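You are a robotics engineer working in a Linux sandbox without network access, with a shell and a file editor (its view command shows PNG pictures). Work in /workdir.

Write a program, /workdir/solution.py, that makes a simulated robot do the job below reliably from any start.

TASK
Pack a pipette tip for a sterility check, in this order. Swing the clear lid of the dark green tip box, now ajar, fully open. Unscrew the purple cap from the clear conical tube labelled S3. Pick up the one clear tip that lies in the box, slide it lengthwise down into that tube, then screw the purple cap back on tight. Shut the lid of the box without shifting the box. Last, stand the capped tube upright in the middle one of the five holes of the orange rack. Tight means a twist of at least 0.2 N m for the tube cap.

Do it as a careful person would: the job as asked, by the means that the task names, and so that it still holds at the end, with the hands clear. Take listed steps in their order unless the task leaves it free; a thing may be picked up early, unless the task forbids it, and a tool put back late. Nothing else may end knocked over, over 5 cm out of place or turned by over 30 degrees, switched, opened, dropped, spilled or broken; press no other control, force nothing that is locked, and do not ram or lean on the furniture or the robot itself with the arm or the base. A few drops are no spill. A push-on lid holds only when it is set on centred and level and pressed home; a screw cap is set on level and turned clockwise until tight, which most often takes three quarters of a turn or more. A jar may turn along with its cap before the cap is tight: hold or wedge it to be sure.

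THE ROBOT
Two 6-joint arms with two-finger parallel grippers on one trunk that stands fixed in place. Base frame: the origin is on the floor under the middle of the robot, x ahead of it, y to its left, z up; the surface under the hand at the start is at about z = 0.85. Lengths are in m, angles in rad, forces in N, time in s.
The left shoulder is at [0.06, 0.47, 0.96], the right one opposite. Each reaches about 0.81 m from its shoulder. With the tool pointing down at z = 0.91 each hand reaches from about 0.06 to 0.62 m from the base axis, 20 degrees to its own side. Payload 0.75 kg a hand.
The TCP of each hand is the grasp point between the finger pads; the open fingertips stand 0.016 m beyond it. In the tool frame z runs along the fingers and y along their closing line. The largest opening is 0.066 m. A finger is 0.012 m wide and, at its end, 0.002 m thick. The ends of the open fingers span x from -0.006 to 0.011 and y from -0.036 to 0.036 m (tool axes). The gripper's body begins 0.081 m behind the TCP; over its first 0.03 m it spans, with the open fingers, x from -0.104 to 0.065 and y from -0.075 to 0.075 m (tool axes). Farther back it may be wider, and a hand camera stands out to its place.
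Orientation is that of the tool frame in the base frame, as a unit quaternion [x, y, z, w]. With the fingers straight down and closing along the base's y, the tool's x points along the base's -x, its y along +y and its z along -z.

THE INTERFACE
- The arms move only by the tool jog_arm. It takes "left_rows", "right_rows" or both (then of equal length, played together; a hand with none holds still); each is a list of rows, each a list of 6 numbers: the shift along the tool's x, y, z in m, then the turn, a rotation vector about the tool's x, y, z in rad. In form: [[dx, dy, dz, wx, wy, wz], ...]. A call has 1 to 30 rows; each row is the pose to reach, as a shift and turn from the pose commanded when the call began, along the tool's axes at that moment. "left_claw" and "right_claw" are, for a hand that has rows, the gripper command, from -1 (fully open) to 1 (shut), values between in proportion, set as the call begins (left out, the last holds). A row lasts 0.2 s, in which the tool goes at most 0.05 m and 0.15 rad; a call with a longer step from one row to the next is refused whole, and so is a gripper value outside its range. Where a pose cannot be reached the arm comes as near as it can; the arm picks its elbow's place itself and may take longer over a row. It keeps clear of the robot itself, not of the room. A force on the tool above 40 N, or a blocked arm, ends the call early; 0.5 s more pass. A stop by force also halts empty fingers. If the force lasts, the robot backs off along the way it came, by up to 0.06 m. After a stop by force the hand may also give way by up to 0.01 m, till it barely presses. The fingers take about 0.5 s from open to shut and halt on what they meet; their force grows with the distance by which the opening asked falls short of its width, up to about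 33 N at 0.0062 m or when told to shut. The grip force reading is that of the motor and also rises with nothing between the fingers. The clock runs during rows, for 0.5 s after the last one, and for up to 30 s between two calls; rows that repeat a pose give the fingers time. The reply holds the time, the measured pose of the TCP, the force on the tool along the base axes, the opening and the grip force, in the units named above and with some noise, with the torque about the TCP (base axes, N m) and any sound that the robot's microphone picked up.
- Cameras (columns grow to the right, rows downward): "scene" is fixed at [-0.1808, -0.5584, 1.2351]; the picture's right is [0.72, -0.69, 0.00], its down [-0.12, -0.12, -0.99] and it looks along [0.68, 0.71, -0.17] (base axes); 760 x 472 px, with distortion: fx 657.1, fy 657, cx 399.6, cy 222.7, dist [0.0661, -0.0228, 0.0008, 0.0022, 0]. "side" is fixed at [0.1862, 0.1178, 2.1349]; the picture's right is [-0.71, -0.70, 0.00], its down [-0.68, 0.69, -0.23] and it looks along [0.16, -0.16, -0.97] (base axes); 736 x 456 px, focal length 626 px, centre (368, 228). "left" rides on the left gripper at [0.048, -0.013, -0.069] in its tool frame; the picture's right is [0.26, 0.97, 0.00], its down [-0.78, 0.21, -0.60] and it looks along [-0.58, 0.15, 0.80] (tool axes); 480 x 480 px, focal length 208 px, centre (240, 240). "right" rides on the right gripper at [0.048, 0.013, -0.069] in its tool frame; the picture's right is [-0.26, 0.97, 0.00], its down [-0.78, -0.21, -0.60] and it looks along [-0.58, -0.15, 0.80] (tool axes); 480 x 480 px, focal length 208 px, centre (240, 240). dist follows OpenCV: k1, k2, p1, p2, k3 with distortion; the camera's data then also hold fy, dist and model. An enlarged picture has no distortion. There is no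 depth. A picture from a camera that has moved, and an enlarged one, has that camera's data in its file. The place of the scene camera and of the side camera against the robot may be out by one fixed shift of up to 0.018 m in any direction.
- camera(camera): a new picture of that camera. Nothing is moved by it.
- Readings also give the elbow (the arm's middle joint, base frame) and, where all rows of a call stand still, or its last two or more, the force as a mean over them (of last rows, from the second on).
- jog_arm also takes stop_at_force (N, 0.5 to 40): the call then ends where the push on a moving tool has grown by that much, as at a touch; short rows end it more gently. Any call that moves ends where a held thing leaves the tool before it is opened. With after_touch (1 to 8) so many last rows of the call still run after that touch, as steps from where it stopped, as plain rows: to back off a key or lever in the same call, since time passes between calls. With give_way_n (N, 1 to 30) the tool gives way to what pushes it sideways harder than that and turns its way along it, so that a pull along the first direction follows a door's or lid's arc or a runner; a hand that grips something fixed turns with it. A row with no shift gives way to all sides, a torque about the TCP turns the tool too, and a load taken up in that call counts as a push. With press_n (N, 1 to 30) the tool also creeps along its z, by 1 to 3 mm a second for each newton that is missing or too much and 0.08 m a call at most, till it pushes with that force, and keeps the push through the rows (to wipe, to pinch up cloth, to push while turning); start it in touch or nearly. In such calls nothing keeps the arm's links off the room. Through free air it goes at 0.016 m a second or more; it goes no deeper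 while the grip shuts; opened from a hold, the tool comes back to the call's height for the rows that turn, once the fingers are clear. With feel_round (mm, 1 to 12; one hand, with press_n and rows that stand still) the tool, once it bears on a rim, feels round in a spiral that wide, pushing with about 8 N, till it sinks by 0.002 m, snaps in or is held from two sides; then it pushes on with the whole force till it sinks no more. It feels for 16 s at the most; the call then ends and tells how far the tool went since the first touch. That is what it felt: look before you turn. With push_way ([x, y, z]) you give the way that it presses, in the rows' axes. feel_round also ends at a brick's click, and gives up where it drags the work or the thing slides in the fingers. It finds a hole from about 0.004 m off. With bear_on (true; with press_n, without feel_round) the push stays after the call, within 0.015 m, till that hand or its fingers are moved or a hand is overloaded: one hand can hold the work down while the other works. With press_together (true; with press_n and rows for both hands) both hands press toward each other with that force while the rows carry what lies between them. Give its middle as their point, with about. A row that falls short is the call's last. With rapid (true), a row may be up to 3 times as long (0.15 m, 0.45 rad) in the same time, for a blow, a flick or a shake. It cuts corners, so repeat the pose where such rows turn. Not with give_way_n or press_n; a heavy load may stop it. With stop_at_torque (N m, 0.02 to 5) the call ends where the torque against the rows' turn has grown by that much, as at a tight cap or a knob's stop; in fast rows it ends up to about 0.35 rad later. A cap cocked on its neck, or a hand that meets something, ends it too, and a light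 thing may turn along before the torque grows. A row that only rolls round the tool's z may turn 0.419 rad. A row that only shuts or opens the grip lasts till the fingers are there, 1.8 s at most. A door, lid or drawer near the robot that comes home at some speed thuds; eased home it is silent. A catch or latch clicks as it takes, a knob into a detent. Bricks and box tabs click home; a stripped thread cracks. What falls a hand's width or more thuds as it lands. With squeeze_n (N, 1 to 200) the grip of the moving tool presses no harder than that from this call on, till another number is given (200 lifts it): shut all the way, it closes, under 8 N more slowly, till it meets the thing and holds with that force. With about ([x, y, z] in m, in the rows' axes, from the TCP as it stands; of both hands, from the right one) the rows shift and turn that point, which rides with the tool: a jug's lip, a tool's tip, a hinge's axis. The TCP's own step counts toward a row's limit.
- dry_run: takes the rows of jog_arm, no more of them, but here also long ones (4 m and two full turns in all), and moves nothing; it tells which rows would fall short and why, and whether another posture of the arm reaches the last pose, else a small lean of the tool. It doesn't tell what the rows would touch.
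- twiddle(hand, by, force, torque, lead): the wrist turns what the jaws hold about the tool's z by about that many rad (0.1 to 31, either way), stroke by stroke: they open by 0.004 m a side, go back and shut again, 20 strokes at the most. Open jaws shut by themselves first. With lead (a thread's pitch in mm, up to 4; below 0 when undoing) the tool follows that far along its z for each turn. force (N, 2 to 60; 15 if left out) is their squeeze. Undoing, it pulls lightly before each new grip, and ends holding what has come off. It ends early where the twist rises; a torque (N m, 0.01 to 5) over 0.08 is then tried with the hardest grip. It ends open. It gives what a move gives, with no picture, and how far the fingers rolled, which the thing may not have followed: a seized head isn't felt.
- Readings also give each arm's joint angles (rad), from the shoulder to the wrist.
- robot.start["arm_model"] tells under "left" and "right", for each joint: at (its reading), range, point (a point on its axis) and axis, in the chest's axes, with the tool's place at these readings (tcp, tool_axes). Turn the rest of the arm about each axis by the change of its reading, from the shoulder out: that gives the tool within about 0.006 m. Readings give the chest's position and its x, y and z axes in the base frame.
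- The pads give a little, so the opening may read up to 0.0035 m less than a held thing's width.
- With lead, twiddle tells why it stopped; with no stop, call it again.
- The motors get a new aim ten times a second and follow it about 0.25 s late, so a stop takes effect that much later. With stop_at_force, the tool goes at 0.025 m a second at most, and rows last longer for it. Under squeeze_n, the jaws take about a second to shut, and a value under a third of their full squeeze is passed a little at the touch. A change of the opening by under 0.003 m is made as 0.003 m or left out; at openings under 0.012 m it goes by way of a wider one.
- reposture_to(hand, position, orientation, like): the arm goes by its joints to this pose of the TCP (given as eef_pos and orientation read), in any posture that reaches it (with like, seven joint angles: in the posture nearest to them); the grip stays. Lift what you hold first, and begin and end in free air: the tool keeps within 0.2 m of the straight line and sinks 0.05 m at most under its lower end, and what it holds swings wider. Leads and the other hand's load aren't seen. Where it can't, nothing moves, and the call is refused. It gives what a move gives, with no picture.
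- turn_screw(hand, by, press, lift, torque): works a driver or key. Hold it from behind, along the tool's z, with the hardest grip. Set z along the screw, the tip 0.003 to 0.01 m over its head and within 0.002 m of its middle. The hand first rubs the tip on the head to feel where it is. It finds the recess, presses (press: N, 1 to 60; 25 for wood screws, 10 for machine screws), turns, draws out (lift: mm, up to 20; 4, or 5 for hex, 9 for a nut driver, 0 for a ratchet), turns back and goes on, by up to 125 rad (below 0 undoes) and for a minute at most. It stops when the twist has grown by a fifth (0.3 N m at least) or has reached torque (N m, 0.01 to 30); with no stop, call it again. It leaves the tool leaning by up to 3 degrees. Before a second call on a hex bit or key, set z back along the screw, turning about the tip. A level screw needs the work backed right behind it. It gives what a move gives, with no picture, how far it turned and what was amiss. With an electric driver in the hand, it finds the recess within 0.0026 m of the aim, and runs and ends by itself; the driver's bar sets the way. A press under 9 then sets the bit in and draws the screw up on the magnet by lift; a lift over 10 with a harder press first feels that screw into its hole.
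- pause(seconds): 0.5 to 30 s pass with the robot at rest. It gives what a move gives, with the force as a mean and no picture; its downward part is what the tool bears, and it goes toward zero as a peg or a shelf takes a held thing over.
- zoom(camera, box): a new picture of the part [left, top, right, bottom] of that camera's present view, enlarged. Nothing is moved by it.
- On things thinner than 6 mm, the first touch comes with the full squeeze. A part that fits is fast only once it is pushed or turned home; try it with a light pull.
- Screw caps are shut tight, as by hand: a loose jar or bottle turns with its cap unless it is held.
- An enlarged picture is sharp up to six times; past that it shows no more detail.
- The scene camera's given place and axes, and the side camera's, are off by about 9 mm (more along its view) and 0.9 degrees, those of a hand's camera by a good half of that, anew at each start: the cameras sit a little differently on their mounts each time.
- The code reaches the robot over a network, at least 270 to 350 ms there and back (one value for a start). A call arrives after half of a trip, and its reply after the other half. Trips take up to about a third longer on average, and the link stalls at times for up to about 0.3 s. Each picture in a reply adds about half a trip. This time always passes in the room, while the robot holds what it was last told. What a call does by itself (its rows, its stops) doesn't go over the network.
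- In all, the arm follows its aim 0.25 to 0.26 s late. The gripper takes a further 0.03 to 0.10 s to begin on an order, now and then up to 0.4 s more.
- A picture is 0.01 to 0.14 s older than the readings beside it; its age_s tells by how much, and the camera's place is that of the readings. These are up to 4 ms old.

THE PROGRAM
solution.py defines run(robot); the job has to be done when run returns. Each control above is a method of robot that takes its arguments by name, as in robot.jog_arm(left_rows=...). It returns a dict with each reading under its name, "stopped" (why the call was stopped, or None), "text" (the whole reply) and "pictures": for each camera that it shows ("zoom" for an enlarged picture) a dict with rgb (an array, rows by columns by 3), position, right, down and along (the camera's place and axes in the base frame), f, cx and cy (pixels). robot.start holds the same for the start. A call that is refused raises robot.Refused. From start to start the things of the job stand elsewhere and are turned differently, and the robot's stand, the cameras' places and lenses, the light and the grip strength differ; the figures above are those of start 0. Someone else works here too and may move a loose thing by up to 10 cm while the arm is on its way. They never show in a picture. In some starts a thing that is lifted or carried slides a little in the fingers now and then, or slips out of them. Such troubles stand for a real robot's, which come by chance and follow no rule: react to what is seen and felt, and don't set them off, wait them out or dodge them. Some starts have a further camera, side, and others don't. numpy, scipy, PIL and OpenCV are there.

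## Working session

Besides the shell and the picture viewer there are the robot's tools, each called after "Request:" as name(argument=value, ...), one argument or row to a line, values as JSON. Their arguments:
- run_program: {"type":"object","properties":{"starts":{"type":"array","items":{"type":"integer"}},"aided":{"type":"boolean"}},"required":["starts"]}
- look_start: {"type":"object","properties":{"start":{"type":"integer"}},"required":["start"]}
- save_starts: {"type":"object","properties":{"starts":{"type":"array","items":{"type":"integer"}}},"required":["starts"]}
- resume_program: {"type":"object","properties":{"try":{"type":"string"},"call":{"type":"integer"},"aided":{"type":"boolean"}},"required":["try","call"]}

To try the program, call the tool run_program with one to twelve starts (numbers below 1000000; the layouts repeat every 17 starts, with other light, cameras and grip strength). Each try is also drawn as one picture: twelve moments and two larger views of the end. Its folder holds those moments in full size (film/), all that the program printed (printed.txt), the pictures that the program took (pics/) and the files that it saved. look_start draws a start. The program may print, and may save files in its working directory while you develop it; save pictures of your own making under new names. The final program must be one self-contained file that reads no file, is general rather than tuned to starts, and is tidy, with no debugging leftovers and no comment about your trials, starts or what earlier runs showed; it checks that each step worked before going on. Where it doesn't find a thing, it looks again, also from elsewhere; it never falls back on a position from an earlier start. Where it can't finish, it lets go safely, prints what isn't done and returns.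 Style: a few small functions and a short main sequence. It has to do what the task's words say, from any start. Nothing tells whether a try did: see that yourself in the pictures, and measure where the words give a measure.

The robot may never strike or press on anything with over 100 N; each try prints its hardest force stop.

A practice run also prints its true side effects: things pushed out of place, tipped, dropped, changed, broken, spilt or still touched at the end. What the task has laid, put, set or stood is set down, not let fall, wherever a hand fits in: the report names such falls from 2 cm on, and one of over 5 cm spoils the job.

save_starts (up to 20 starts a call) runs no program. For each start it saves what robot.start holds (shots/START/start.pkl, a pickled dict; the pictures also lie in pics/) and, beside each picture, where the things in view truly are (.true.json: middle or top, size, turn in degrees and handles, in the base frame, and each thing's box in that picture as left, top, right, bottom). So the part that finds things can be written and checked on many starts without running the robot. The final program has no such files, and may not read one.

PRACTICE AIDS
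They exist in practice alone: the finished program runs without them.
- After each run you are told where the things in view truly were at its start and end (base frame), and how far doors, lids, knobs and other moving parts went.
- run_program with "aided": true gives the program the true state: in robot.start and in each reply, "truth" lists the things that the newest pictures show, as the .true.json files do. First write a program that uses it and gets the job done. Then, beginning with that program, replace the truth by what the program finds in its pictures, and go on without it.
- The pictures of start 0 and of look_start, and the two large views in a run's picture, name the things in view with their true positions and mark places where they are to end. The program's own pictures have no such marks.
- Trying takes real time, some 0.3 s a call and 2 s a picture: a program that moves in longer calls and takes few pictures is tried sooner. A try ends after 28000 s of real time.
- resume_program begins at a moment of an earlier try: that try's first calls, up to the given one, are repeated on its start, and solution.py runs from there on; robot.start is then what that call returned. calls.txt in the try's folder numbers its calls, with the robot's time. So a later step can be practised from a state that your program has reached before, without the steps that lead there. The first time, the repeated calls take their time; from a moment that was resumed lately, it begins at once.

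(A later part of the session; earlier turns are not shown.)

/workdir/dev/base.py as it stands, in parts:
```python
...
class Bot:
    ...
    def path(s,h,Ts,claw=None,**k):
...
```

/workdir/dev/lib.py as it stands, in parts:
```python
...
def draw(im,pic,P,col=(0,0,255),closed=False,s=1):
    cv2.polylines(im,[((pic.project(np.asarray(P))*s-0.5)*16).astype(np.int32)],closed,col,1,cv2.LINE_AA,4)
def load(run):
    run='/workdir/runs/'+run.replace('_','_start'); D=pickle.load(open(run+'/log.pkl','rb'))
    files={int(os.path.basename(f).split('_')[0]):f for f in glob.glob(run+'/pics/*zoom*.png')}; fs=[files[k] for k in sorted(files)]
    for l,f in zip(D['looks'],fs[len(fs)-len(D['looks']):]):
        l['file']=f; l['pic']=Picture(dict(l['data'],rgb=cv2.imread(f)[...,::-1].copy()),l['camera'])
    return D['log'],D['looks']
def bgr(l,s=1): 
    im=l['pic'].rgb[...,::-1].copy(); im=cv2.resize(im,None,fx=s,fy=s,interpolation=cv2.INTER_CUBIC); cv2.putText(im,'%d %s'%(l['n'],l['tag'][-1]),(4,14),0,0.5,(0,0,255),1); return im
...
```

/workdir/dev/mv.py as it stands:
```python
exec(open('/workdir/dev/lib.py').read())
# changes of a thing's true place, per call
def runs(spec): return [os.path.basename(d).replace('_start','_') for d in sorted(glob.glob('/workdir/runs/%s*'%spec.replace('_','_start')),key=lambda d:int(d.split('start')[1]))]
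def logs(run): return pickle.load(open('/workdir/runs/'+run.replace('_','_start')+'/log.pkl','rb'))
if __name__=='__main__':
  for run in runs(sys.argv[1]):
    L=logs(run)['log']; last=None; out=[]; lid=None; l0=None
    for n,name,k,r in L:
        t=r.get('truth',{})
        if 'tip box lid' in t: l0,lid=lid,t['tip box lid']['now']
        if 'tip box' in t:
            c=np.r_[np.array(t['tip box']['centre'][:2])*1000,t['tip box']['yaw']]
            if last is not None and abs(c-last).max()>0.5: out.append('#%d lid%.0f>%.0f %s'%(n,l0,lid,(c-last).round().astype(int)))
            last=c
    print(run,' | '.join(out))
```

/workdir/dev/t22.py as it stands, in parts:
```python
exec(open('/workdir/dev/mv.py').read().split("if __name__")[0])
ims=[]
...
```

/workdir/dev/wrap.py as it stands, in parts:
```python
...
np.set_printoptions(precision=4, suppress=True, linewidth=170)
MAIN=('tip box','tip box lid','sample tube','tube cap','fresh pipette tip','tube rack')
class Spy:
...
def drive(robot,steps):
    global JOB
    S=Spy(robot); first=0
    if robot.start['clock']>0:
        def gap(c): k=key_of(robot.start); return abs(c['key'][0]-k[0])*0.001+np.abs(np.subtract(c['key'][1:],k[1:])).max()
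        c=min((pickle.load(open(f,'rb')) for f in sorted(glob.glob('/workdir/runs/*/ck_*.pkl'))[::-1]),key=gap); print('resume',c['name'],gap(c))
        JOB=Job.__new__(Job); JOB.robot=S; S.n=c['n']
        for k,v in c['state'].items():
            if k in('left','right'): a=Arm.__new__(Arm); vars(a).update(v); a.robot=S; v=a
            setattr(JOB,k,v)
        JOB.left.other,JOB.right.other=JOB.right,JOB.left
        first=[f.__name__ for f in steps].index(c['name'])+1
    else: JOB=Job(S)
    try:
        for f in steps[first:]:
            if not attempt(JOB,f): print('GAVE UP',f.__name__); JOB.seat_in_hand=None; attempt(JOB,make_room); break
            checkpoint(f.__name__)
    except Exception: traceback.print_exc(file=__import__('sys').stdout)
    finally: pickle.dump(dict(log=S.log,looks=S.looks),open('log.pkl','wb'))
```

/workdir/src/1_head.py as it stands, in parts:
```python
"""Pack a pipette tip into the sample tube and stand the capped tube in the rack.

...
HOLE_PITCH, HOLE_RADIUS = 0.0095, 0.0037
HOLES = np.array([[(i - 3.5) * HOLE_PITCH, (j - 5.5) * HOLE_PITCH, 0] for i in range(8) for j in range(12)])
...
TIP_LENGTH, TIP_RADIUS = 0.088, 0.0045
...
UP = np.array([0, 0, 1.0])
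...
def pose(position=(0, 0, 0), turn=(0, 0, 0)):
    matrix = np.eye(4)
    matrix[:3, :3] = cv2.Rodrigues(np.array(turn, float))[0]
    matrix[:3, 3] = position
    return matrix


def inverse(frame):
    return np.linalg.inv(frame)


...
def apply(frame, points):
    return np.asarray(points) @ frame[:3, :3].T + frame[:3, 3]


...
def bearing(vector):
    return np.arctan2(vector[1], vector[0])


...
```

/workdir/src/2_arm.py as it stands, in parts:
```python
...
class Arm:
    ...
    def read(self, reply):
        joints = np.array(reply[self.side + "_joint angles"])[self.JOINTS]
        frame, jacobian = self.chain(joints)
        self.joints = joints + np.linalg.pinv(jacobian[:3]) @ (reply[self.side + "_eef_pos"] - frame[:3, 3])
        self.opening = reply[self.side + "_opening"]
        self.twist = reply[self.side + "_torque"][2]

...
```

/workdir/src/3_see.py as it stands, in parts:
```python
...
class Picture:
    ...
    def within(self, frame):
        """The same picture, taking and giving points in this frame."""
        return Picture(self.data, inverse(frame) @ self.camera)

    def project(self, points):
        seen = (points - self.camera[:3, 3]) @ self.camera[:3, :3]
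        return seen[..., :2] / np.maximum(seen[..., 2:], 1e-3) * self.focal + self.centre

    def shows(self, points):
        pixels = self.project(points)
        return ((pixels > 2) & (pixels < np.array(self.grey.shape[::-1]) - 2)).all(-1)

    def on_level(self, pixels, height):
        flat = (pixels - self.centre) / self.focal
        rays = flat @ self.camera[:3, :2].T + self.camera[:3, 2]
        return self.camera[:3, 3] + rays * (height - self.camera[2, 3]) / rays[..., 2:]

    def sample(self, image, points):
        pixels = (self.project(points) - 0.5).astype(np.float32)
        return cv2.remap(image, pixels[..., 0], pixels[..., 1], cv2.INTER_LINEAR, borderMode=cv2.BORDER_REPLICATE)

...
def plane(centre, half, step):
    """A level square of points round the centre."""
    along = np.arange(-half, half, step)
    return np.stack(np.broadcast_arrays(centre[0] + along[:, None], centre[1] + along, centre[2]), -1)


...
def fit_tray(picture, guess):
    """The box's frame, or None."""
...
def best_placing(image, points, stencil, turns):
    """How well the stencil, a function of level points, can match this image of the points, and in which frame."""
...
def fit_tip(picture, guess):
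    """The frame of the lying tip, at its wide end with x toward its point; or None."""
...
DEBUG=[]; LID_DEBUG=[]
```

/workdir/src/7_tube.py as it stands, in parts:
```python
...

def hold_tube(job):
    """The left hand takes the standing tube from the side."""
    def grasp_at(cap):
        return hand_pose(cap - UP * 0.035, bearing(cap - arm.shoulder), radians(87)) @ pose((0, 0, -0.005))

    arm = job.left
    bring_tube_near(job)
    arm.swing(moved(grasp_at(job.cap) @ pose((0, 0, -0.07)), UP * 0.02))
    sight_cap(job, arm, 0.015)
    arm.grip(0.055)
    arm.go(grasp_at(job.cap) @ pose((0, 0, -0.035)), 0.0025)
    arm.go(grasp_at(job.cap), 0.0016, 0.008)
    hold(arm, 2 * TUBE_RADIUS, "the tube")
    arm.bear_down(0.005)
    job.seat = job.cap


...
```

View /workdir/v/a.png

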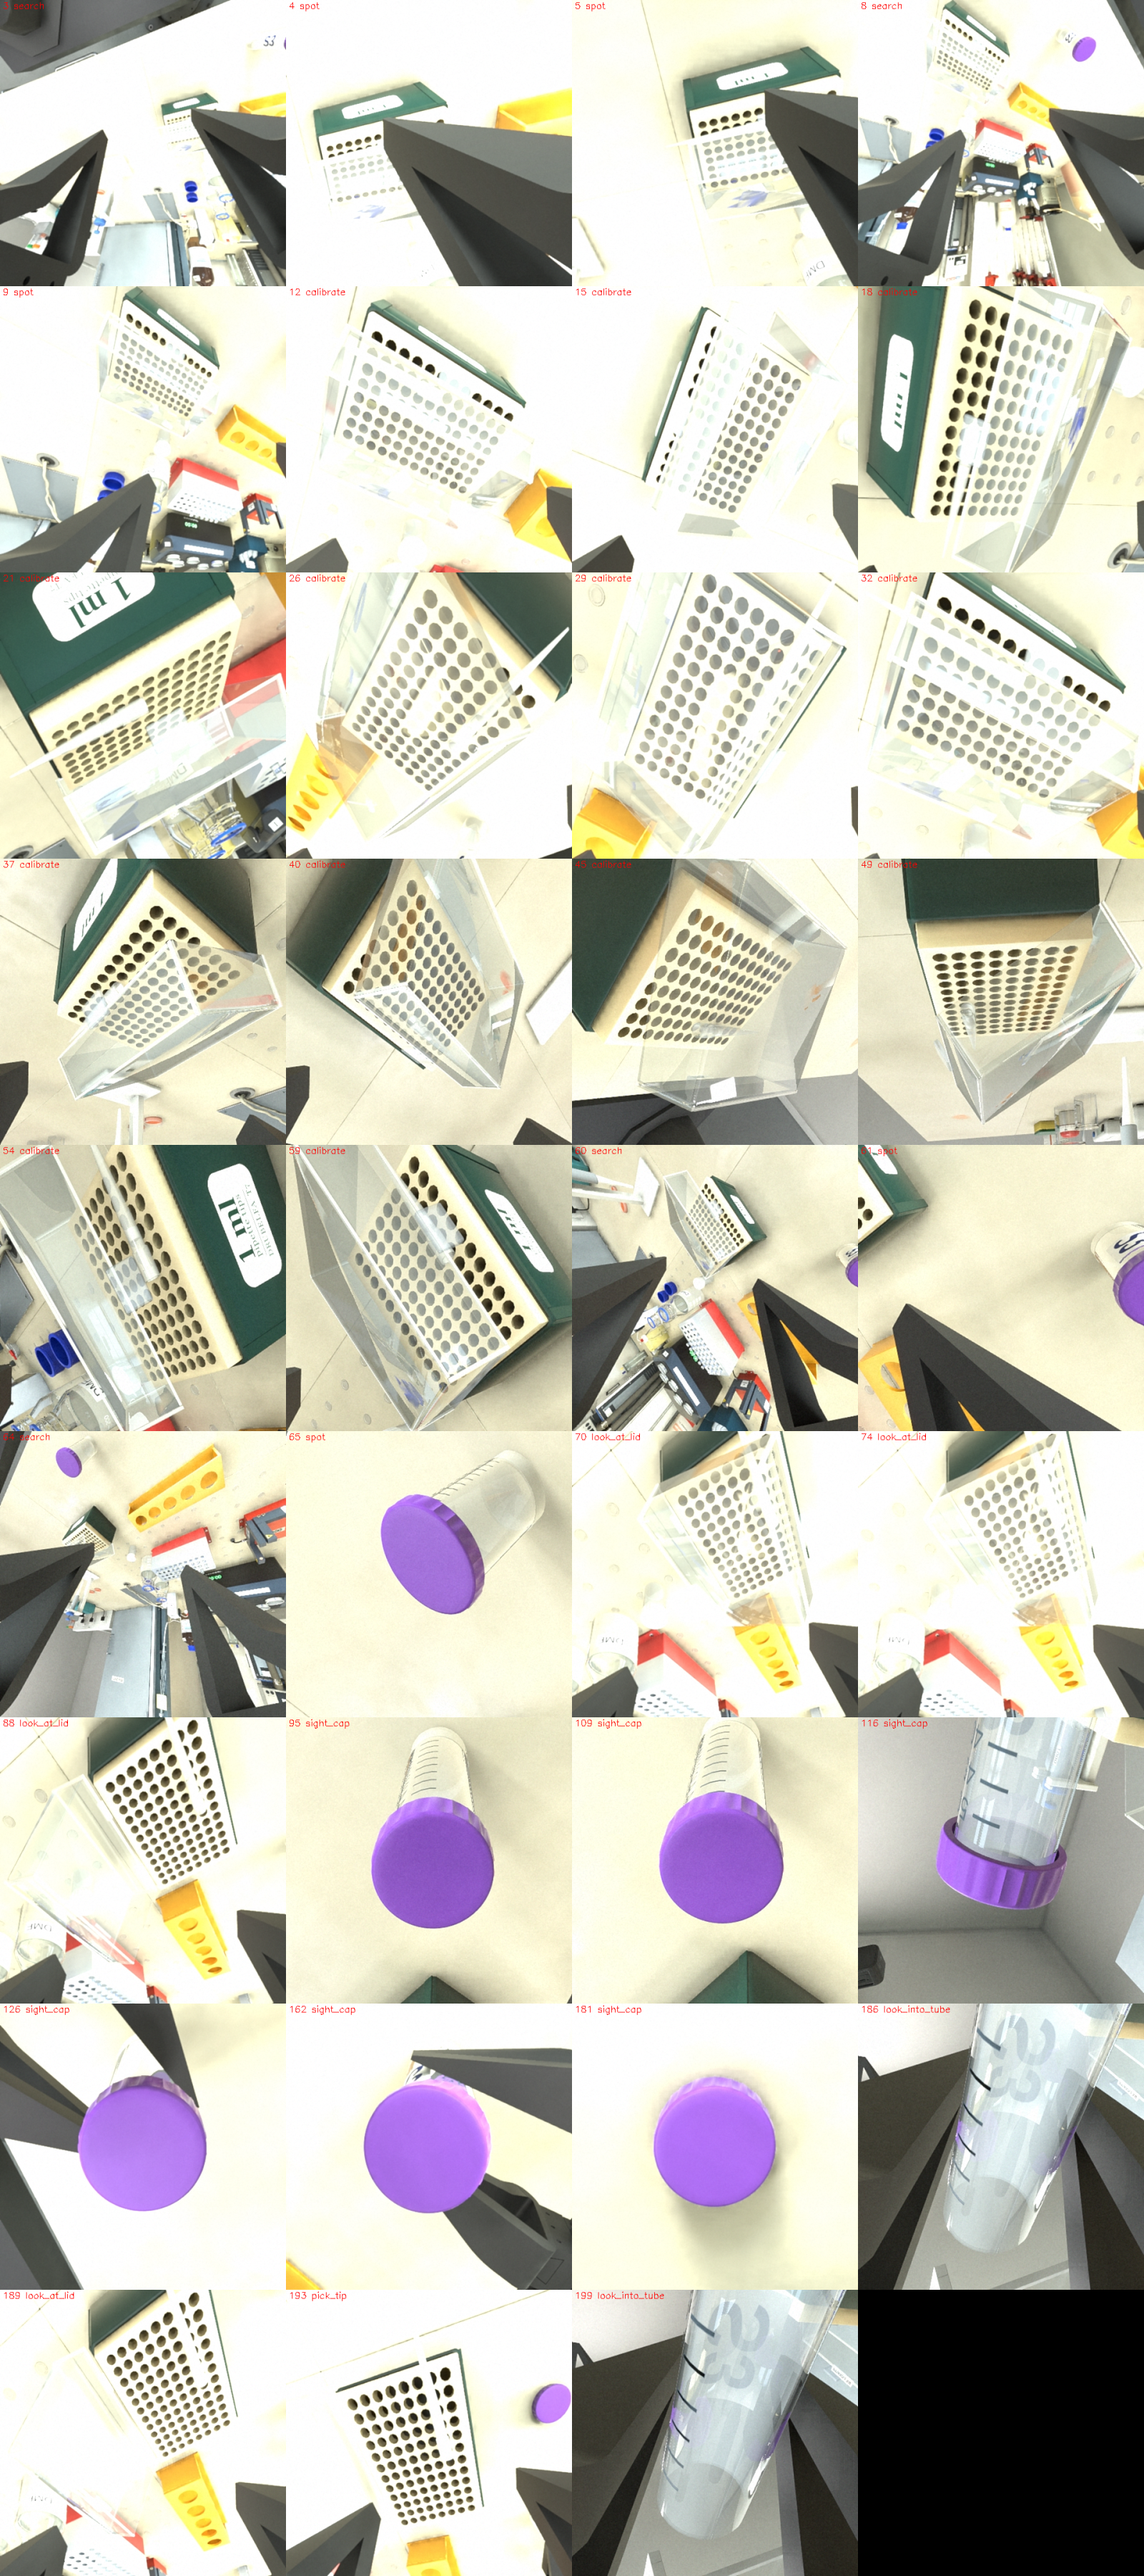

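```bash
cd /workdir; python3 dev/tr.py 017_306 112 175 cap,tube | cut -c1-230
```

```text
112 jog_ar l t=180 rows=6 p=[0.2579 0.0482 0.9476] op=0.0551 F=[ 0 -3 -6] Tz=0.11 q6=0.02 cap[0.291, -0.019, 0.96] y-104.0 t0 tube[0.291, -0.019, 0.906] y-104.0 t0
113 jog_ar l t=182 rows=6 p=[0.274  0.015  0.9281] op=0.0551 F=[-2  4 -4] Tz=-0.02 q6=0.01 cap[0.291, -0.019, 0.96] y-104.0 t0 tube[0.291, -0.019, 0.906] y-104.0 t0
     miss [ 0.7 -0.6 -2.4]
114 jog_ar l t=184 rows=4 p=[0.2725 0.0141 0.9348] op=0.0551 F=[-1  2  3] Tz=0.05 q6=0.02 cap[0.291, -0.019, 0.96] y-104.0 t0 tube[0.291, -0.019, 0.906] y-104.0 t0
     miss [-0.7 -1.5  4.2]
115 jog_ar l t=186 rows=4 p=[0.2731 0.0158 0.9274] op=0.0551 F=[ 1 -2 -2] Tz=0.09 q6=0.02 cap[0.291, -0.019, 0.96] y-104.0 t0 tube[0.291, -0.019, 0.906] y-104.0 t0
     miss [-0.2  0.2 -3.1]
116 jog_ar l t=187 rows=4 p=[0.2735 0.0157 0.934 ] op=0.0551 F=[ 0 -2  1] Tz=0.07 q6=0.02 cap[0.291, -0.019, 0.96] y-104.0 t0 tube[0.291, -0.019, 0.906] y-104.0 t0
     miss [0.3 0.1 3.5]
117 jog_ar l t=189 rows=4 p=[0.2733 0.0162 0.9254] op=0.0551 F=[ 2 -2 -4] Tz=-0.07 q6=0.02 cap[0.291, -0.019, 0.96] y-104.0 t0 tube[0.291, -0.019, 0.906] y-104.0 t0
     miss [ 0.   0.6 -5.1]
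118 jog_ar l t=191 rows=8 p=[ 0.2878 -0.0149  0.9282] op=0.0551 F=[-3  2 -3] Tz=0.10 q6=0.02 cap[0.291, -0.019, 0.96] y-104.0 t0 tube[0.291, -0.019, 0.906] y-104.0 t0
     miss [-0.1  1.2 -0.5]
119 jog_ar l t=194 rows=6 p=[ 0.2881 -0.0148  0.9289] op=0.0263 F=[-2  2  0] Tz=0.12 q6=0.02 cap[0.292, -0.019, 0.961] y-103.0 t0 tube[0.292, -0.019, 0.907] y-103.0 t0
120 jog_ar l t=195 rows=1 p=[ 0.288  -0.0151  0.9306] op=0.0263 F=[-4  6  4] Tz=0.10 q6=0.02 cap[0.292, -0.019, 0.963] y-103.0 t1 tube[0.292, -0.019, 0.909] y-103.0 t1
121 pause r t=196 rows=0 p=[ 0.2596 -0.3998  1.1626] op=0.0659 F=[-1 -1  1] Tz=0.00 q6=0.03 cap[0.292, -0.019, 0.963] y-103.0 t1 tube[0.292, -0.019, 0.909] y-103.0 t1
122 repost r t=199 rows=0 p=[ 0.2894 -0.0254  1.0605] op=0.0659 F=[-10 -24 -11] Tz=0.06 q6=2.78 cap[0.292, -0.019, 0.964] y-103.0 t1 tube[0.292, -0.019, 0.91] y-103.0 t1
123 repost r t=200 rows=0 p=[ 0.2911 -0.0199  1.0321] op=0.0659 F=[2 4 7] Tz=-0.01 q6=2.78 cap[0.292, -0.019, 0.964] y-103.0 t1 tube[0.293, -0.019, 0.91] y-103.0 t1
124 jog_ar r t=201 rows=1 p=[ 0.2916 -0.0199  1.031 ] op=0.0659 F=[1 3 0] Tz=0.04 q6=2.78 cap[0.292, -0.019, 0.964] y-103.0 t1 tube[0.293, -0.02, 0.91] y-103.0 t1
125 zoom
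126 jog_ar r t=204 rows=6 p=[ 0.2912 -0.0199  1.031 ] op=0.0500 F=[5 9 3] Tz=-0.04 q6=2.78 cap[0.292, -0.019, 0.964] y-103.0 t1 tube[0.293, -0.02, 0.91] y-103.0 t1
127 jog_ar r t=206 rows=6 p=[ 0.2922 -0.0173  0.9955] op=0.0500 F=[-3 -6 -5] Tz=0.03 q6=2.78 cap[0.292, -0.019, 0.964] y-103.0 t1 tube[0.293, -0.02, 0.91] y-103.0 t1
     miss [ 0.7  1.1 -2. ]
128 jog_ar r t=208 rows=6 p=[ 0.2909 -0.0182  0.9756] op=0.0500 F=[1 2 0] Tz=-0.01 q6=2.78 cap[0.293, -0.019, 0.964] y-103.0 t1 tube[0.293, -0.02, 0.91] y-103.0 t1
     miss [-0.7  0.1  0.1]
129 jog_ar r t=210 rows=6 p=[ 0.292  -0.0186  0.9758] op=0.0338 F=[-3 -8  0] Tz=0.01 q6=2.78 cap[0.292, -0.019, 0.964] y-103.0 t1 tube[0.292, -0.02, 0.91] y-103.0 t1
130 jog_ar r t=213 rows=9 p=[ 0.2887 -0.0165  0.9768] op=0.0338 F=[ -9 -12  -3] Tz=-0.32 q6=2.10 cap[0.289, -0.017, 0.965] y-64.0 t1 tube[0.289, -0.017, 0.911] y-79.0 t1
     miss [-3.3  2.1  0.6]
131 jog_ar r t=215 rows=9 p=[ 0.2885 -0.0167  0.9776] op=0.0338 F=[-4 -3  0] Tz=-0.08 q6=1.40 cap[0.289, -0.017, 0.966] y-24.0 t1 tube[0.289, -0.017, 0.911] y-79.0 t1
     miss [-0.2 -0.2  0.4]
132 jog_ar r t=218 rows=9 p=[ 0.2889 -0.0171  0.9781] op=0.0338 F=[-3 -4 -4] Tz=-0.09 q6=0.69 cap[0.289, -0.017, 0.966] y17.0 t1 tube[0.29, -0.017, 0.911] y-79.0 t1
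     miss [ 0.4 -0.4  0.1]
133 jog_ar r t=221 rows=9 p=[ 0.2898 -0.0173  0.9784] op=0.0338 F=[2 6 1] Tz=-0.08 q6=-0.00 cap[0.29, -0.017, 0.967] y56.0 t1 tube[0.29, -0.017, 0.911] y-79.0 t1
     miss [ 0.9 -0.2 -0.1]
134 jog_ar r t=223 rows=6 p=[ 0.2899 -0.0174  0.9783] op=0.0457 F=[3 6 3] Tz=0.03 q6=-0.00 cap[0.29, -0.017, 0.966] y57.0 t1 tube[0.29, -0.016, 0.911] y-79.0 t1
135 jog_ar r t=230 rows=30 p=[ 0.2931 -0.0209  0.9774] op=0.0457 F=[ 4  7 -3] Tz=-0.01 q6=2.37 cap[0.29, -0.017, 0.965] y57.0 t1 tube[0.29, -0.016, 0.91] y-79.0 t1
136 jog_ar r t=233 rows=8 p=[ 0.2928 -0.0206  0.9782] op=0.0457 F=[3 7 2] Tz=-0.02 q6=2.78 cap[0.291, -0.017, 0.965] y57.0 t1 tube[0.291, -0.016, 0.91] y-79.0 t1
     miss [ 1.7 -1.8 -0.3]
137 jog_ar r t=234 rows=4 p=[ 0.2913 -0.0191  0.9787] op=0.0457 F=[ -8 -17  -8] Tz=0.04 q6=2.78 cap[0.291, -0.016, 0.965] y57.0 t1 tube[0.291, -0.016, 0.91] y-79.0 t1
     miss [ 0.2 -0.3  0.2]
138 jog_ar r t=236 rows=6 p=[ 0.291  -0.0186  0.9794] op=0.0338 F=[ -6 -11  -1] Tz=0.02 q6=2.78 cap[0.291, -0.016, 0.965] y58.0 t1 tube[0.291, -0.016, 0.91] y-78.0 t1
139 jog_ar r t=239 rows=9 p=[ 0.2922 -0.0185  0.981 ] op=0.0338 F=[ 7 12  5] Tz=0.00 q6=2.08 cap[0.291, -0.016, 0.967] y98.0 t1 tube[0.29, -0.016, 0.911] y-78.0 t1
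     miss [1.2 0.1 1.2]
140 jog_ar r t=242 rows=9 p=[ 0.2926 -0.0175  0.9805] op=0.0338 F=[11 21  9] Tz=-0.08 q6=1.39 cap[0.29, -0.017, 0.966] y137.0 t1 tube[0.289, -0.017, 0.91] y-79.0 t1
     miss [ 0.4  1.  -0.9]
141 jog_ar r t=245 rows=9 p=[ 0.2909 -0.016   0.9815] op=0.0338 F=[-3 -3 -4] Tz=-0.11 q6=0.70 cap[0.288, -0.017, 0.967] y177.0 t1 tube[0.288, -0.017, 0.91] y-79.0 t0
     miss [-1.7  1.5  0.6]
142 jog_ar r t=247 rows=9 p=[ 0.2895 -0.0148  0.9815] op=0.0338 F=[ 9 16  5] Tz=-0.06 q6=-0.00 cap[0.288, -0.017, 0.967] y-143.0 t1 tube[0.289, -0.017, 0.91] y-79.0 t0
     miss [-1.4  1.2 -0.4]
143 jog_ar r t=250 rows=6 p=[ 0.2896 -0.0149  0.9813] op=0.0457 F=[2 4 3] Tz=0.02 q6=-0.00 cap[0.29, -0.017, 0.967] y-143.0 t0 tube[0.29, -0.017, 0.91] y-79.0 t0
144 jog_ar r t=257 rows=30 p=[ 0.2917 -0.0218  0.979 ] op=0.0457 F=[ 3  5 -4] Tz=0.06 q6=2.38 cap[0.29, -0.016, 0.966] y-142.0 t0 tube[0.29, -0.016, 0.909] y-79.0 t0
145 jog_ar r t=260 rows=8 p=[ 0.2916 -0.0215  0.9791] op=0.0457 F=[-2 -4 -3] Tz=0.01 q6=2.78 cap[0.29, -0.016, 0.966] y-142.0 t0 tube[0.29, -0.016, 0.909] y-79.0 t0
     miss [ 0.6 -2.5 -0.5]
146 jog_ar r t=261 rows=4 p=[ 0.2911 -0.0208  0.9792] op=0.0457 F=[ -5 -11  -7] Tz=0.00 q6=2.78 cap[0.29, -0.016, 0.966] y-142.0 t0 tube[0.29, -0.016, 0.909] y-78.0 t0
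     miss [ 0.1 -1.8 -0.4]
147 jog_ar r t=264 rows=6 p=[ 0.2913 -0.0203  0.9794] op=0.0338 F=[-3 -5  0] Tz=0.02 q6=2.78 cap[0.292, -0.015, 0.966] y-142.0 t0 tube[0.292, -0.015, 0.909] y-78.0 t0
148 jog_ar r t=266 rows=9 p=[ 0.2924 -0.0206  0.9801] op=0.0338 F=[-2 -5  1] Tz=0.01 q6=2.08 cap[0.29, -0.017, 0.967] y-102.0 t0 tube[0.289, -0.016, 0.909] y-79.0 t0
     miss [ 1.1 -0.3  0.3]
149 jog_ar r t=269 rows=9 p=[ 0.2923 -0.0194  0.9819] op=0.0338 F=[2 5 1] Tz=-0.05 q6=1.38 cap[0.288, -0.018, 0.969] y-62.0 t0 tube[0.288, -0.017, 0.909] y-79.0 t0
     miss [-0.1  1.2  1.4]
150 jog_ar r t=272 rows=9 p=[ 0.2907 -0.0174  0.9835] op=0.0338 F=[ -7 -12  -8] Tz=-0.08 q6=0.69 cap[0.286, -0.019, 0.97] y-22.0 t0 tube[0.287, -0.018, 0.909] y-79.0 t1
     miss [-1.6  2.   1.2]
151 jog_ar r t=274 rows=9 p=[ 0.2906 -0.0169  0.9848] op=0.0338 F=[ 9 17  9] Tz=-0.03 q6=-0.01 cap[0.288, -0.022, 0.972] y18.0 t1 tube[0.29, -0.016, 0.909] y-79.0 t0
     miss [-0.1  0.5  0.9]
152 jog_ar r t=277 rows=6 p=[ 0.2907 -0.017   0.9847] op=0.0518 F=[2 5 2] Tz=0.02 q6=-0.01 cap[0.232, -0.232, 0.856] y-43.0 t180 tube[0.29, -0.016, 0.909] y-79.0 t0
153 jog_ar r t=280 rows=8 p=[ 0.2912 -0.0177  1.042 ] op=0.0518 F=[10 20 10] Tz=-0.02 q6=-0.01 cap[0.232, -0.232, 0.856] y-44.0 t180 tube[0.29, -0.016, 0.908] y-79.0 t0
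     miss [ 1.  -0.1 -5.7]
154 jog_ar r t=283 rows=6 p=[ 0.2911 -0.0178  1.0411] op=0.0659 F=[ 7 12  7] Tz=0.06 q6=-0.01 cap[0.232, -0.232, 0.856] y-44.0 t180 tube[0.29, -0.016, 0.908] y-78.0 t0
155 repost r t=284 rows=0 p=[ 0.2897 -0.0203  1.0575] op=0.0659 F=[ 0  0 -8] Tz=0.03 q6=-0.01 cap[0.232, -0.232, 0.856] y-44.0 t180 tube[0.29, -0.016, 0.908] y-78.0 t0
156 repost r t=285 rows=0 p=[ 0.2892 -0.0205  1.058 ] op=0.0659 F=[14 29 13] Tz=-0.06 q6=-0.01 cap[0.232, -0.232, 0.856] y-44.0 t180 tube[0.29, -0.016, 0.908] y-78.0 t0
157 repost r t=286 rows=0 p=[ 0.2911 -0.018   1.036 ] op=0.0659 F=[3 7 8] Tz=-0.04 q6=-0.01 cap[0.232, -0.232, 0.856] y-44.0 t180 tube[0.29, -0.016, 0.908] y-78.0 t0
158 jog_ar r t=287 rows=1 p=[ 0.2911 -0.0183  1.032 ] op=0.0659 F=[-6 -9 -8] Tz=-0.03 q6=-0.01 cap[0.232, -0.232, 0.856] y-44.0 t180 tube[0.29, -0.016, 0.908] y-78.0 t0
159 zoom
160 zoom
161 repost r t=289 rows=0 p=[ 0.2897 -0.0221  1.0582] op=0.0659 F=[  0  -3 -10] Tz=0.05 q6=-0.01 cap[0.232, -0.232, 0.856] y-44.0 t180 tube[0.291, -0.016, 0.908] y-78.0 t0
162 repost r t=291 rows=0 p=[ 0.3596 -0.1195  1.1709] op=0.0659 F=[14 18 16] Tz=0.00 q6=-0.01 cap[0.232, -0.232, 0.856] y-44.0 t180 tube[0.291, -0.016, 0.908] y-78.0 t0
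163 jog_ar r t=292 rows=1 p=[ 0.361  -0.1189  1.168 ] op=0.0659 F=[12 14 15] Tz=-0.06 q6=-0.01 cap[0.232, -0.232, 0.856] y-44.0 t180 tube[0.291, -0.016, 0.908] y-78.0 t0
164 zoom
165 repost r t=294 rows=0 p=[ 0.2519 -0.0801  1.1708] op=0.0659 F=[ 9 19 15] Tz=-0.02 q6=-0.01 cap[0.232, -0.232, 0.856] y-44.0 t180 tube[0.291, -0.016, 0.908] y-78.0 t0
166 jog_ar r t=295 rows=1 p=[ 0.2515 -0.0796  1.1696] op=0.0659 F=[ 0 -1 -5] Tz=0.09 q6=-0.01 cap[0.232, -0.232, 0.856] y-44.0 t180 tube[0.291, -0.016, 0.908] y-78.0 t0
167 zoom
168 repost r t=297 rows=0 p=[ 0.4204 -0.2501  1.1706] op=0.0659 F=[15 10 14] Tz=-0.11 q6=-0.01 cap[0.232, -0.232, 0.856] y-44.0 t180 tube[0.291, -0.016, 0.908] y-78.0 t0
169 jog_ar r t=298 rows=1 p=[ 0.4205 -0.2508  1.1706] op=0.0659 F=[3 3 2] Tz=-0.01 q6=-0.02 cap[0.232, -0.232, 0.856] y-44.0 t180 tube[0.291, -0.015, 0.908] y-78.0 t0
170 zoom
171 repost r t=300 rows=0 p=[ 0.241  -0.2206  1.2021] op=0.0659 F=[ 8  9 10] Tz=0.07 q6=-0.01 cap[0.232, -0.232, 0.856] y-44.0 t180 tube[0.291, -0.015, 0.908] y-78.0 t0
172 jog_ar r t=301 rows=1 p=[ 0.2398 -0.2206  1.2013] op=0.0659 F=[1 3 4] Tz=-0.01 q6=-0.01 cap[0.232, -0.232, 0.856] y-44.0 t180 tube[0.291, -0.015, 0.908] y-78.0 t0
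173 zoom
174 zoom
175 repost r t=304 rows=0 p=[ 0.2605 -0.3994  1.1624] op=0.0659 F=[10  4  9] Tz=-0.06 q6=0.03 cap[0.232, -0.232, 0.856] y-44.0 t180 tube[0.291, -0.015, 0.908] y-78.0 t0
```

```bash
cd /workdir; cat > dev/t23.py <<'E'
exec(open('/workdir/dev/mv.py').read().split("if __name__")[0])
# cap relative to tube over the unscrew strokes
for run in runs(sys.argv[1]):
    L=logs(run)['log']; cks={os.path.basename(f)[3:-4]:pickle.load(open(f,'rb'))['n'] for f in glob.glob('/workdir/runs/'+run.replace('_','_start')+'/ck_*.pkl')}
    if 'hold_tube' not in cks: continue
    out=[]; y0=None
    for n,name,k,r in L:
        t=r.get('truth',{})
        if cks['hold_tube']<=n<=cks['hold_tube']+38 and 'tube cap' in t and 'sample tube' in t and name=='jog_arm':
            c,u=t['tube cap'],t['sample tube']; d=(np.array(c['centre'])-u['centre'])*1000
            if y0 is None: y0=yl=c['yaw']-u['yaw']; tot=0
            y=c['yaw']-u['yaw']; tot+=(y-yl+180)%360-180; yl=y
            out.append('%d:%.0f/%.0f,%.0f%s'%(tot,d[2],np.hypot(*d[:2]),u['centre'][2]*1000-906,'o' if r['right_opening']>0.04 else ''))
    print(run,' '.join(out))
E
python3 dev/t23.py 017
```

```text
017_106 0:54/0,2o 0:54/0,2o 0:54/0,2o 0:54/0,2o 0:54/0,1 28:54/1,2 68:55/0,2 107:55/0,3 148:56/1,2 147:56/0,2o 147:55/0,2o 147:56/0,1o 147:56/0,1o 148:56/1,1 187:56/0,1 228:56/0,2 268:57/1,2 308:57/0,2 308:58/1,1o 309:57/0,1o 309:57/1,1o 309:57/1,1 349:58/1,1 389:59/1,1 429:61/2,1 469:62/1,1 469:58/1,1o 469:58/0,1o 469:58/0,1o 469:58/1,1o 469:58/1,1o
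017_112 0:54/1,2o 0:54/1,2o 0:54/1,2o 0:54/1,2o 0:54/1,2 5:54/0,3 45:55/0,3 85:55/1,3 125:55/1,3 125:55/0,3o 125:55/0,2o 125:55/0,2o 125:55/0,2o 124:56/1,1 165:56/1,1 205:56/1,2 245:57/0,2 285:57/1,2 285:57/0,2o 285:57/1,1o 285:57/1,1o 285:57/1,1o 285:57/1,1o 286:57/0,1 325:58/0,1 365:58/1,1 406:60/2,1 446:62/2,1 446:58/0,1o 446:58/1,1o 446:58/1,1o 446:58/1,1o
017_118 0:54/1,4o 0:54/1,4o 0:54/1,4o 0:54/1,4o 0:54/1,4 38:54/1,4 78:55/1,3 118:55/0,4 158:55/0,4 158:56/0,3o 158:56/1,3o 158:56/1,3o 159:55/1,3 198:56/0,4 238:56/1,4 278:57/1,4 318:57/0,3 318:57/0,3o 318:58/1,2o 318:58/0,2o 318:58/0,2o 318:58/1,2 358:58/1,3 398:59/1,2 438:59/0,2 478:60/0,2 478:58/1,2o 478:58/1,2o 478:58/1,2o 478:58/1,2o 478:58/1,1o
017_122 0:54/1,3o 0:54/1,3o 0:54/0,3o 0:54/0,3o 0:54/0,3 33:54/0,4 73:55/1,4 113:56/1,3 153:56/1,4 153:55/1,4o 153:56/0,3o 153:56/0,3o 153:56/0,3 193:56/1,4 233:57/0,5 273:57/1,5 313:57/0,5 313:58/1,4o 313:58/0,3o 313:58/0,3o 314:58/0,3 354:58/0,4 394:60/1,4 434:61/1,3 474:61/1,3 474:58/0,3o 474:58/0,3o 474:58/0,3o 474:58/0,2o 474:58/0,2o 474:58/0,2o
017_201 0:54/1,3o 0:54/1,3o 0:54/1,3o 0:54/1,3o 0:54/1,3o 0:54/1,2o 0:54/1,2 29:55/1,3 69:54/1,4 109:56/1,3 149:56/1,3 149:56/0,3o 149:55/0,3o 149:56/0,2o 149:56/0,2o 149:56/0,2o 149:56/0,2 189:56/0,2 229:56/1,3 269:57/0,3 309:58/1,3 309:58/1,3o 309:58/1,2o 310:58/0,2o 310:58/0,2o 310:58/0,2 349:58/1,3 389:60/1,3 429:60/2,3 470:62/3,2 469:61/4,1o 469:61/4,1o 469:61/4,1o
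017_222 0:54/1,4o 0:54/0,4o 0:54/0,4o 0:54/0,4o 0:54/0,4o 0:54/0,3 33:54/0,4 73:54/1,4 113:55/0,4 152:56/1,3 152:56/1,3o 152:56/0,3o 152:56/0,3o 152:56/1,3o 152:56/1,3 192:57/0,3 232:57/0,3 272:57/0,3 312:58/0,3 312:58/0,3o 313:57/1,3o 313:57/1,3o 313:57/1,3o 313:57/1,3 353:57/1,3 393:59/1,2 433:59/1,2 473:60/1,2 473:58/0,2o 473:58/0,2o 473:58/0,2o 473:58/0,2o
017_243 0:54/0,3o 0:54/1,3o 0:54/1,2o 0:54/1,2o 0:54/1,2 9:54/1,3 50:54/1,3 90:55/1,2 130:56/1,2 130:56/1,2o 130:55/1,2o 130:55/1,2o 130:55/1,2o 131:55/1,2 170:56/1,2 211:56/1,3 251:57/1,3 291:57/0,3 291:57/1,3o 291:57/0,2o 291:57/0,2o 291:58/1,1o 292:57/1,1 332:58/1,1 373:58/2,1 413:59/1,1 453:59/2,1 453:58/1,1o 453:58/1,1o 453:58/1,1o 453:58/1,1o
017_264 0:54/1,3o 0:54/1,3o 0:54/1,3o 0:54/1,3o -1:54/1,3 23:54/1,3 63:54/1,3 103:55/1,3 143:56/1,2 143:56/1,2o 143:55/1,2o 143:55/0,2o 143:56/0,1o 142:55/1,2 183:57/1,1 223:56/1,2 263:56/1,2 303:57/0,2 303:57/0,2o 303:57/1,1o 303:57/1,1o 303:57/1,1o 303:57/1,1o 303:57/1,1 343:57/1,1 383:58/2,1 423:59/1,1 464:59/1,1 464:58/2,1o 464:58/2,1o 464:58/2,1o 464:58/2,1o
017_285 0:54/1,4o 0:54/1,4o 0:54/1,4o 0:54/1,4o 0:54/1,4o 0:54/1,4 17:54/1,4 57:55/1,5 97:55/2,5 137:56/1,5 137:55/1,5o 137:55/2,4o 137:56/2,3o 137:56/2,3o 137:55/1,3 177:56/2,3 217:57/1,3 257:57/2,4 297:57/1,4 297:57/1,4o 297:57/1,3o 297:57/1,3o 297:57/1,3o 297:58/1,2o 298:57/1,2 337:58/1,2 378:59/1,2 418:61/2,2 458:63/3,2 458:61/5,1o 458:61/5,1o 458:61/5,1o
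017_306 0:54/1,4o 0:54/1,4o 0:54/1,4o 0:54/1,4o 0:54/1,4 15:54/0,5 55:55/0,5 96:55/1,5 135:56/0,5 136:55/1,5o 136:55/1,4o 136:55/1,4o 136:55/0,4o 136:55/0,4 176:56/1,5 216:56/1,4 256:57/0,4 296:57/1,4 296:57/0,4o 297:57/0,3o 297:57/0,3o 296:57/0,3o 296:57/0,3 337:58/1,3 377:60/1,3 417:61/1,3 457:63/6,3 396:-53/224,3o 395:-52/224,2o 394:-52/224,2o 394:-52/224,2o
017_327 0:54/0,2o 0:54/0,1o 0:54/0,1o 0:54/0,1o 0:54/0,1 29:55/0,2 69:55/0,2 109:55/1,2 149:55/1,2 149:56/0,1o 149:56/0,1o 149:55/0,1o 149:55/0,1o 149:55/0,1o 149:55/0,1o 149:55/0,1 189:56/1,1 229:57/0,1 269:57/0,1 309:57/1,1 309:57/0,1o 309:57/1,1o 309:57/0,1o 309:57/0,1o 309:57/0,1 349:58/1,1 389:59/1,1 429:59/1,1 470:60/1,1 470:58/0,1o 470:58/1,1o 470:58/1,1o
017_348 0:54/0,2o 0:54/0,2o 0:54/0,2o 0:54/0,2o 0:54/0,2 40:55/1,2 80:55/0,2 120:56/0,2 160:56/0,2 160:56/0,2o 160:56/1,2o 160:55/1,2o 160:56/1,2 200:56/1,2 240:57/0,2 280:57/0,2 320:58/0,2 320:58/0,1o 320:58/1,1o 320:58/1,1o 320:58/0,1 360:58/1,2 400:58/0,2 440:59/1,2 480:61/1,2 481:58/0,2o 481:58/0,1o 481:58/0,1o 481:58/0,1o 481:58/0,1o 481:58/0,1o
```

```bash
cd /workdir; cat > dev/t24.py <<'E'
exec(open('/workdir/dev/mv.py').read().split("if __name__")[0])
def fit_tip2(picture):
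    def stencil(points):
        radius = np.interp(points[..., 0], (0.02 - TIP_LENGTH / 2, TIP_LENGTH / 2), (TIP_RADIUS, 0.0008))
        return np.clip(0.5 - np.maximum(abs(points[..., 1]) - radius, abs(points[..., 0]) - TIP_LENGTH / 2) / 0.001, 0, 1)

    tip, turns = pose((0, 0, TIP_RADIUS)), np.arange(0, 360, 3)
    for half, step in ((0.11, 0.001), (0.06, 0.0005)):
        points = plane(tip[:3, 3], half, step)
        in_hole = cKDTree(HOLES).query(picture.on_level(picture.project(points), 0))[0] < HOLE_RADIUS - 0.0007
        in_hole &= picture.shows(points)
        blue = picture.sample(picture.smooth[..., 2], points)
        dark, bright = np.percentile(blue[in_hole], (50, 98))
        hidden = np.clip((blue - dark) / (bright - dark) * 3 - 1.5, -1, 1) * in_hole
        score, tip = best_placing(hidden, points, stencil, np.radians(turns))
        turns = np.degrees(bearing(tip[:, 0])) + np.arange(-3, 3.5)
    DEBUG.append((score,dark,bright)); global H; H=hidden
    return tip @ pose((-TIP_LENGTH / 2, 0, 0))
ims=[]
for run in runs('016')+runs('017'):
    L,looks=load(run)
    for l in [l for l in looks if l['tag'][-1]=='pick_tip'][:1]:
        box=l['job']['box']; guess=apply(box@pose((-0.02,0,TIP_RADIUS),-UP*np.pi/2),(TIP_LENGTH/2,0,0)); DEBUG.clear(); t=fit_tip(l['pic'],guess)
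        b=fit_tray(l['pic'],box[:3,3]); 
        if b is None: print(run,'no tray'); continue
        t0=time.time(); t2=fit_tip2(l['pic'].within(b)); t0=time.time()-t0
        print(run,np.round(DEBUG[-1],2),None if t is None else ((inverse(b)@t)[:2,3]*1000).round(1),(t2[:2,3]*1000).round(1),np.degrees(bearing(t2[:,0])).round(1),((b-box)[:3,3]*1000).round(1),round(t0,1))
        im=bgr(l); draw(im,l['pic'],apply(b@t2,[(0,-.0045,0),(0,.0045,0),(.02,.0045,0),(.088,.001,0),(.088,-.001,0),(.02,-.0045,0)]),closed=True)
        if run[:3]=='017': ims+=[cv2.resize(im,(400,400))]
while len(ims)%4: ims.append(ims[0]*0)
cv2.imwrite('v/a.png',np.vstack([np.hstack(ims[i:i+4]) for i in range(0,len(ims),4)]))
E
python3 dev/t24.py
```

```text
016_102 [  0.2   35.64 231.  ] [-22.5   1. ] [-22.3   1. ] -89.0 [-0.1  0.5  0.1] 0.6
016_104 [  0.19  39.51 213.75] [-23.   1.] [-22.3   1. ] -89.0 [ 0.2 -0.  -0.1] 0.6
016_106 [  0.22  38.51 247.02] [-23.1   0.7] [-22.3   1. ] -89.0 [-0.3 -0.7 -0.5] 0.6
016_107 [  0.2   31.91 199.05] [-22.4   1.4] [-22.5   1. ] -88.0 [-0.   0.1  0.1] 0.6
016_110 [  0.2   23.99 165.15] [-22.3   1.1] [-22.5   1. ] -88.0 [ 0.2 -0.1 -0.1] 0.6
016_112 [  0.22  25.91 170.99] [-22.7   0.6] [-22.5   1. ] -88.0 [-0.  -0.1 -0.4] 0.7
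016_114 [  0.2   32.73 198.86] [-22.6   1. ] [-22.3   1. ] -89.0 [ 0.4 -0.1 -0.4] 0.6
016_115 [  0.2   35.52 197.15] [-21.9   1.1] [-22.5   1. ] -88.0 [ 0.3 -0.1 -0.6] 0.6
016_116 [  0.17  32.03 159.52] [-22.3   1.9] [-22.   2.] -90.0 [-0.9 -0.3 -0.3] 0.6
016_122 [  0.21  41.3  247.34] [-22.6   0.8] [-22.3   1. ] -89.0 [-0.2  0.3  0.1] 0.7
016_128 [  0.2   34.14 194.31] [-23.    1.3] [-22.5   1. ] -88.0 [-0.2 -0.3 -0.4] 0.7
017_106 [  0.22  42.35 249.49] None [-22.5   1. ] -88.0 [-0.3 -0.9 -0.6] 0.6
017_112 [  0.22  22.85 157.08] [-22.5   0.7] [-22.5   1. ] -88.0 [-0.2  0.3 -0.3] 0.6
017_118 [  0.21  23.93 159.79] [-22.4   1. ] [-22.3   1. ] -89.0 [ 0.2  0.  -0. ] 0.6
017_122 [  0.21  39.75 244.41] [-22.4   0.8] [-22.3   1. ] -89.0 [ 0.3  0.7 -0.1] 0.7
017_201 [  0.17  32.82 158.05] [-21.8   1.9] [-22.   2.] -90.0 [-0.3 -0.3  0.2] 0.7
017_222 [  0.2   33.6  204.72] [-22.5   0.8] [-22.3   1. ] -89.0 [ 0.2 -0.3 -0.3] 0.7
017_243 [  0.21  32.12 203.59] [-22.5   1.1] [-22.3   1. ] -89.0 [ 0.  -0.1 -0.1] 0.7
017_264 [  0.21  34.99 220.17] [-22.9   0.8] [-22.3   1. ] -89.0 [-0.2 -0.3 -0.7] 0.7
017_285 [  0.24  66.72 254.56] None [-23.    1.5] -88.0 [ 0.5  0.1 -0.8] 0.6
017_327 [  0.2   31.22 192.39] [-22.6   0.8] [-22.3   1. ] -89.0 [-0.3 -0.3 -0.4] 0.6
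017_348 [  0.2   18.49 135.4 ] [-22.8   1.3] [-22.5   1. ] -88.0 [ 0.4  0.2 -0.2] 0.7
```

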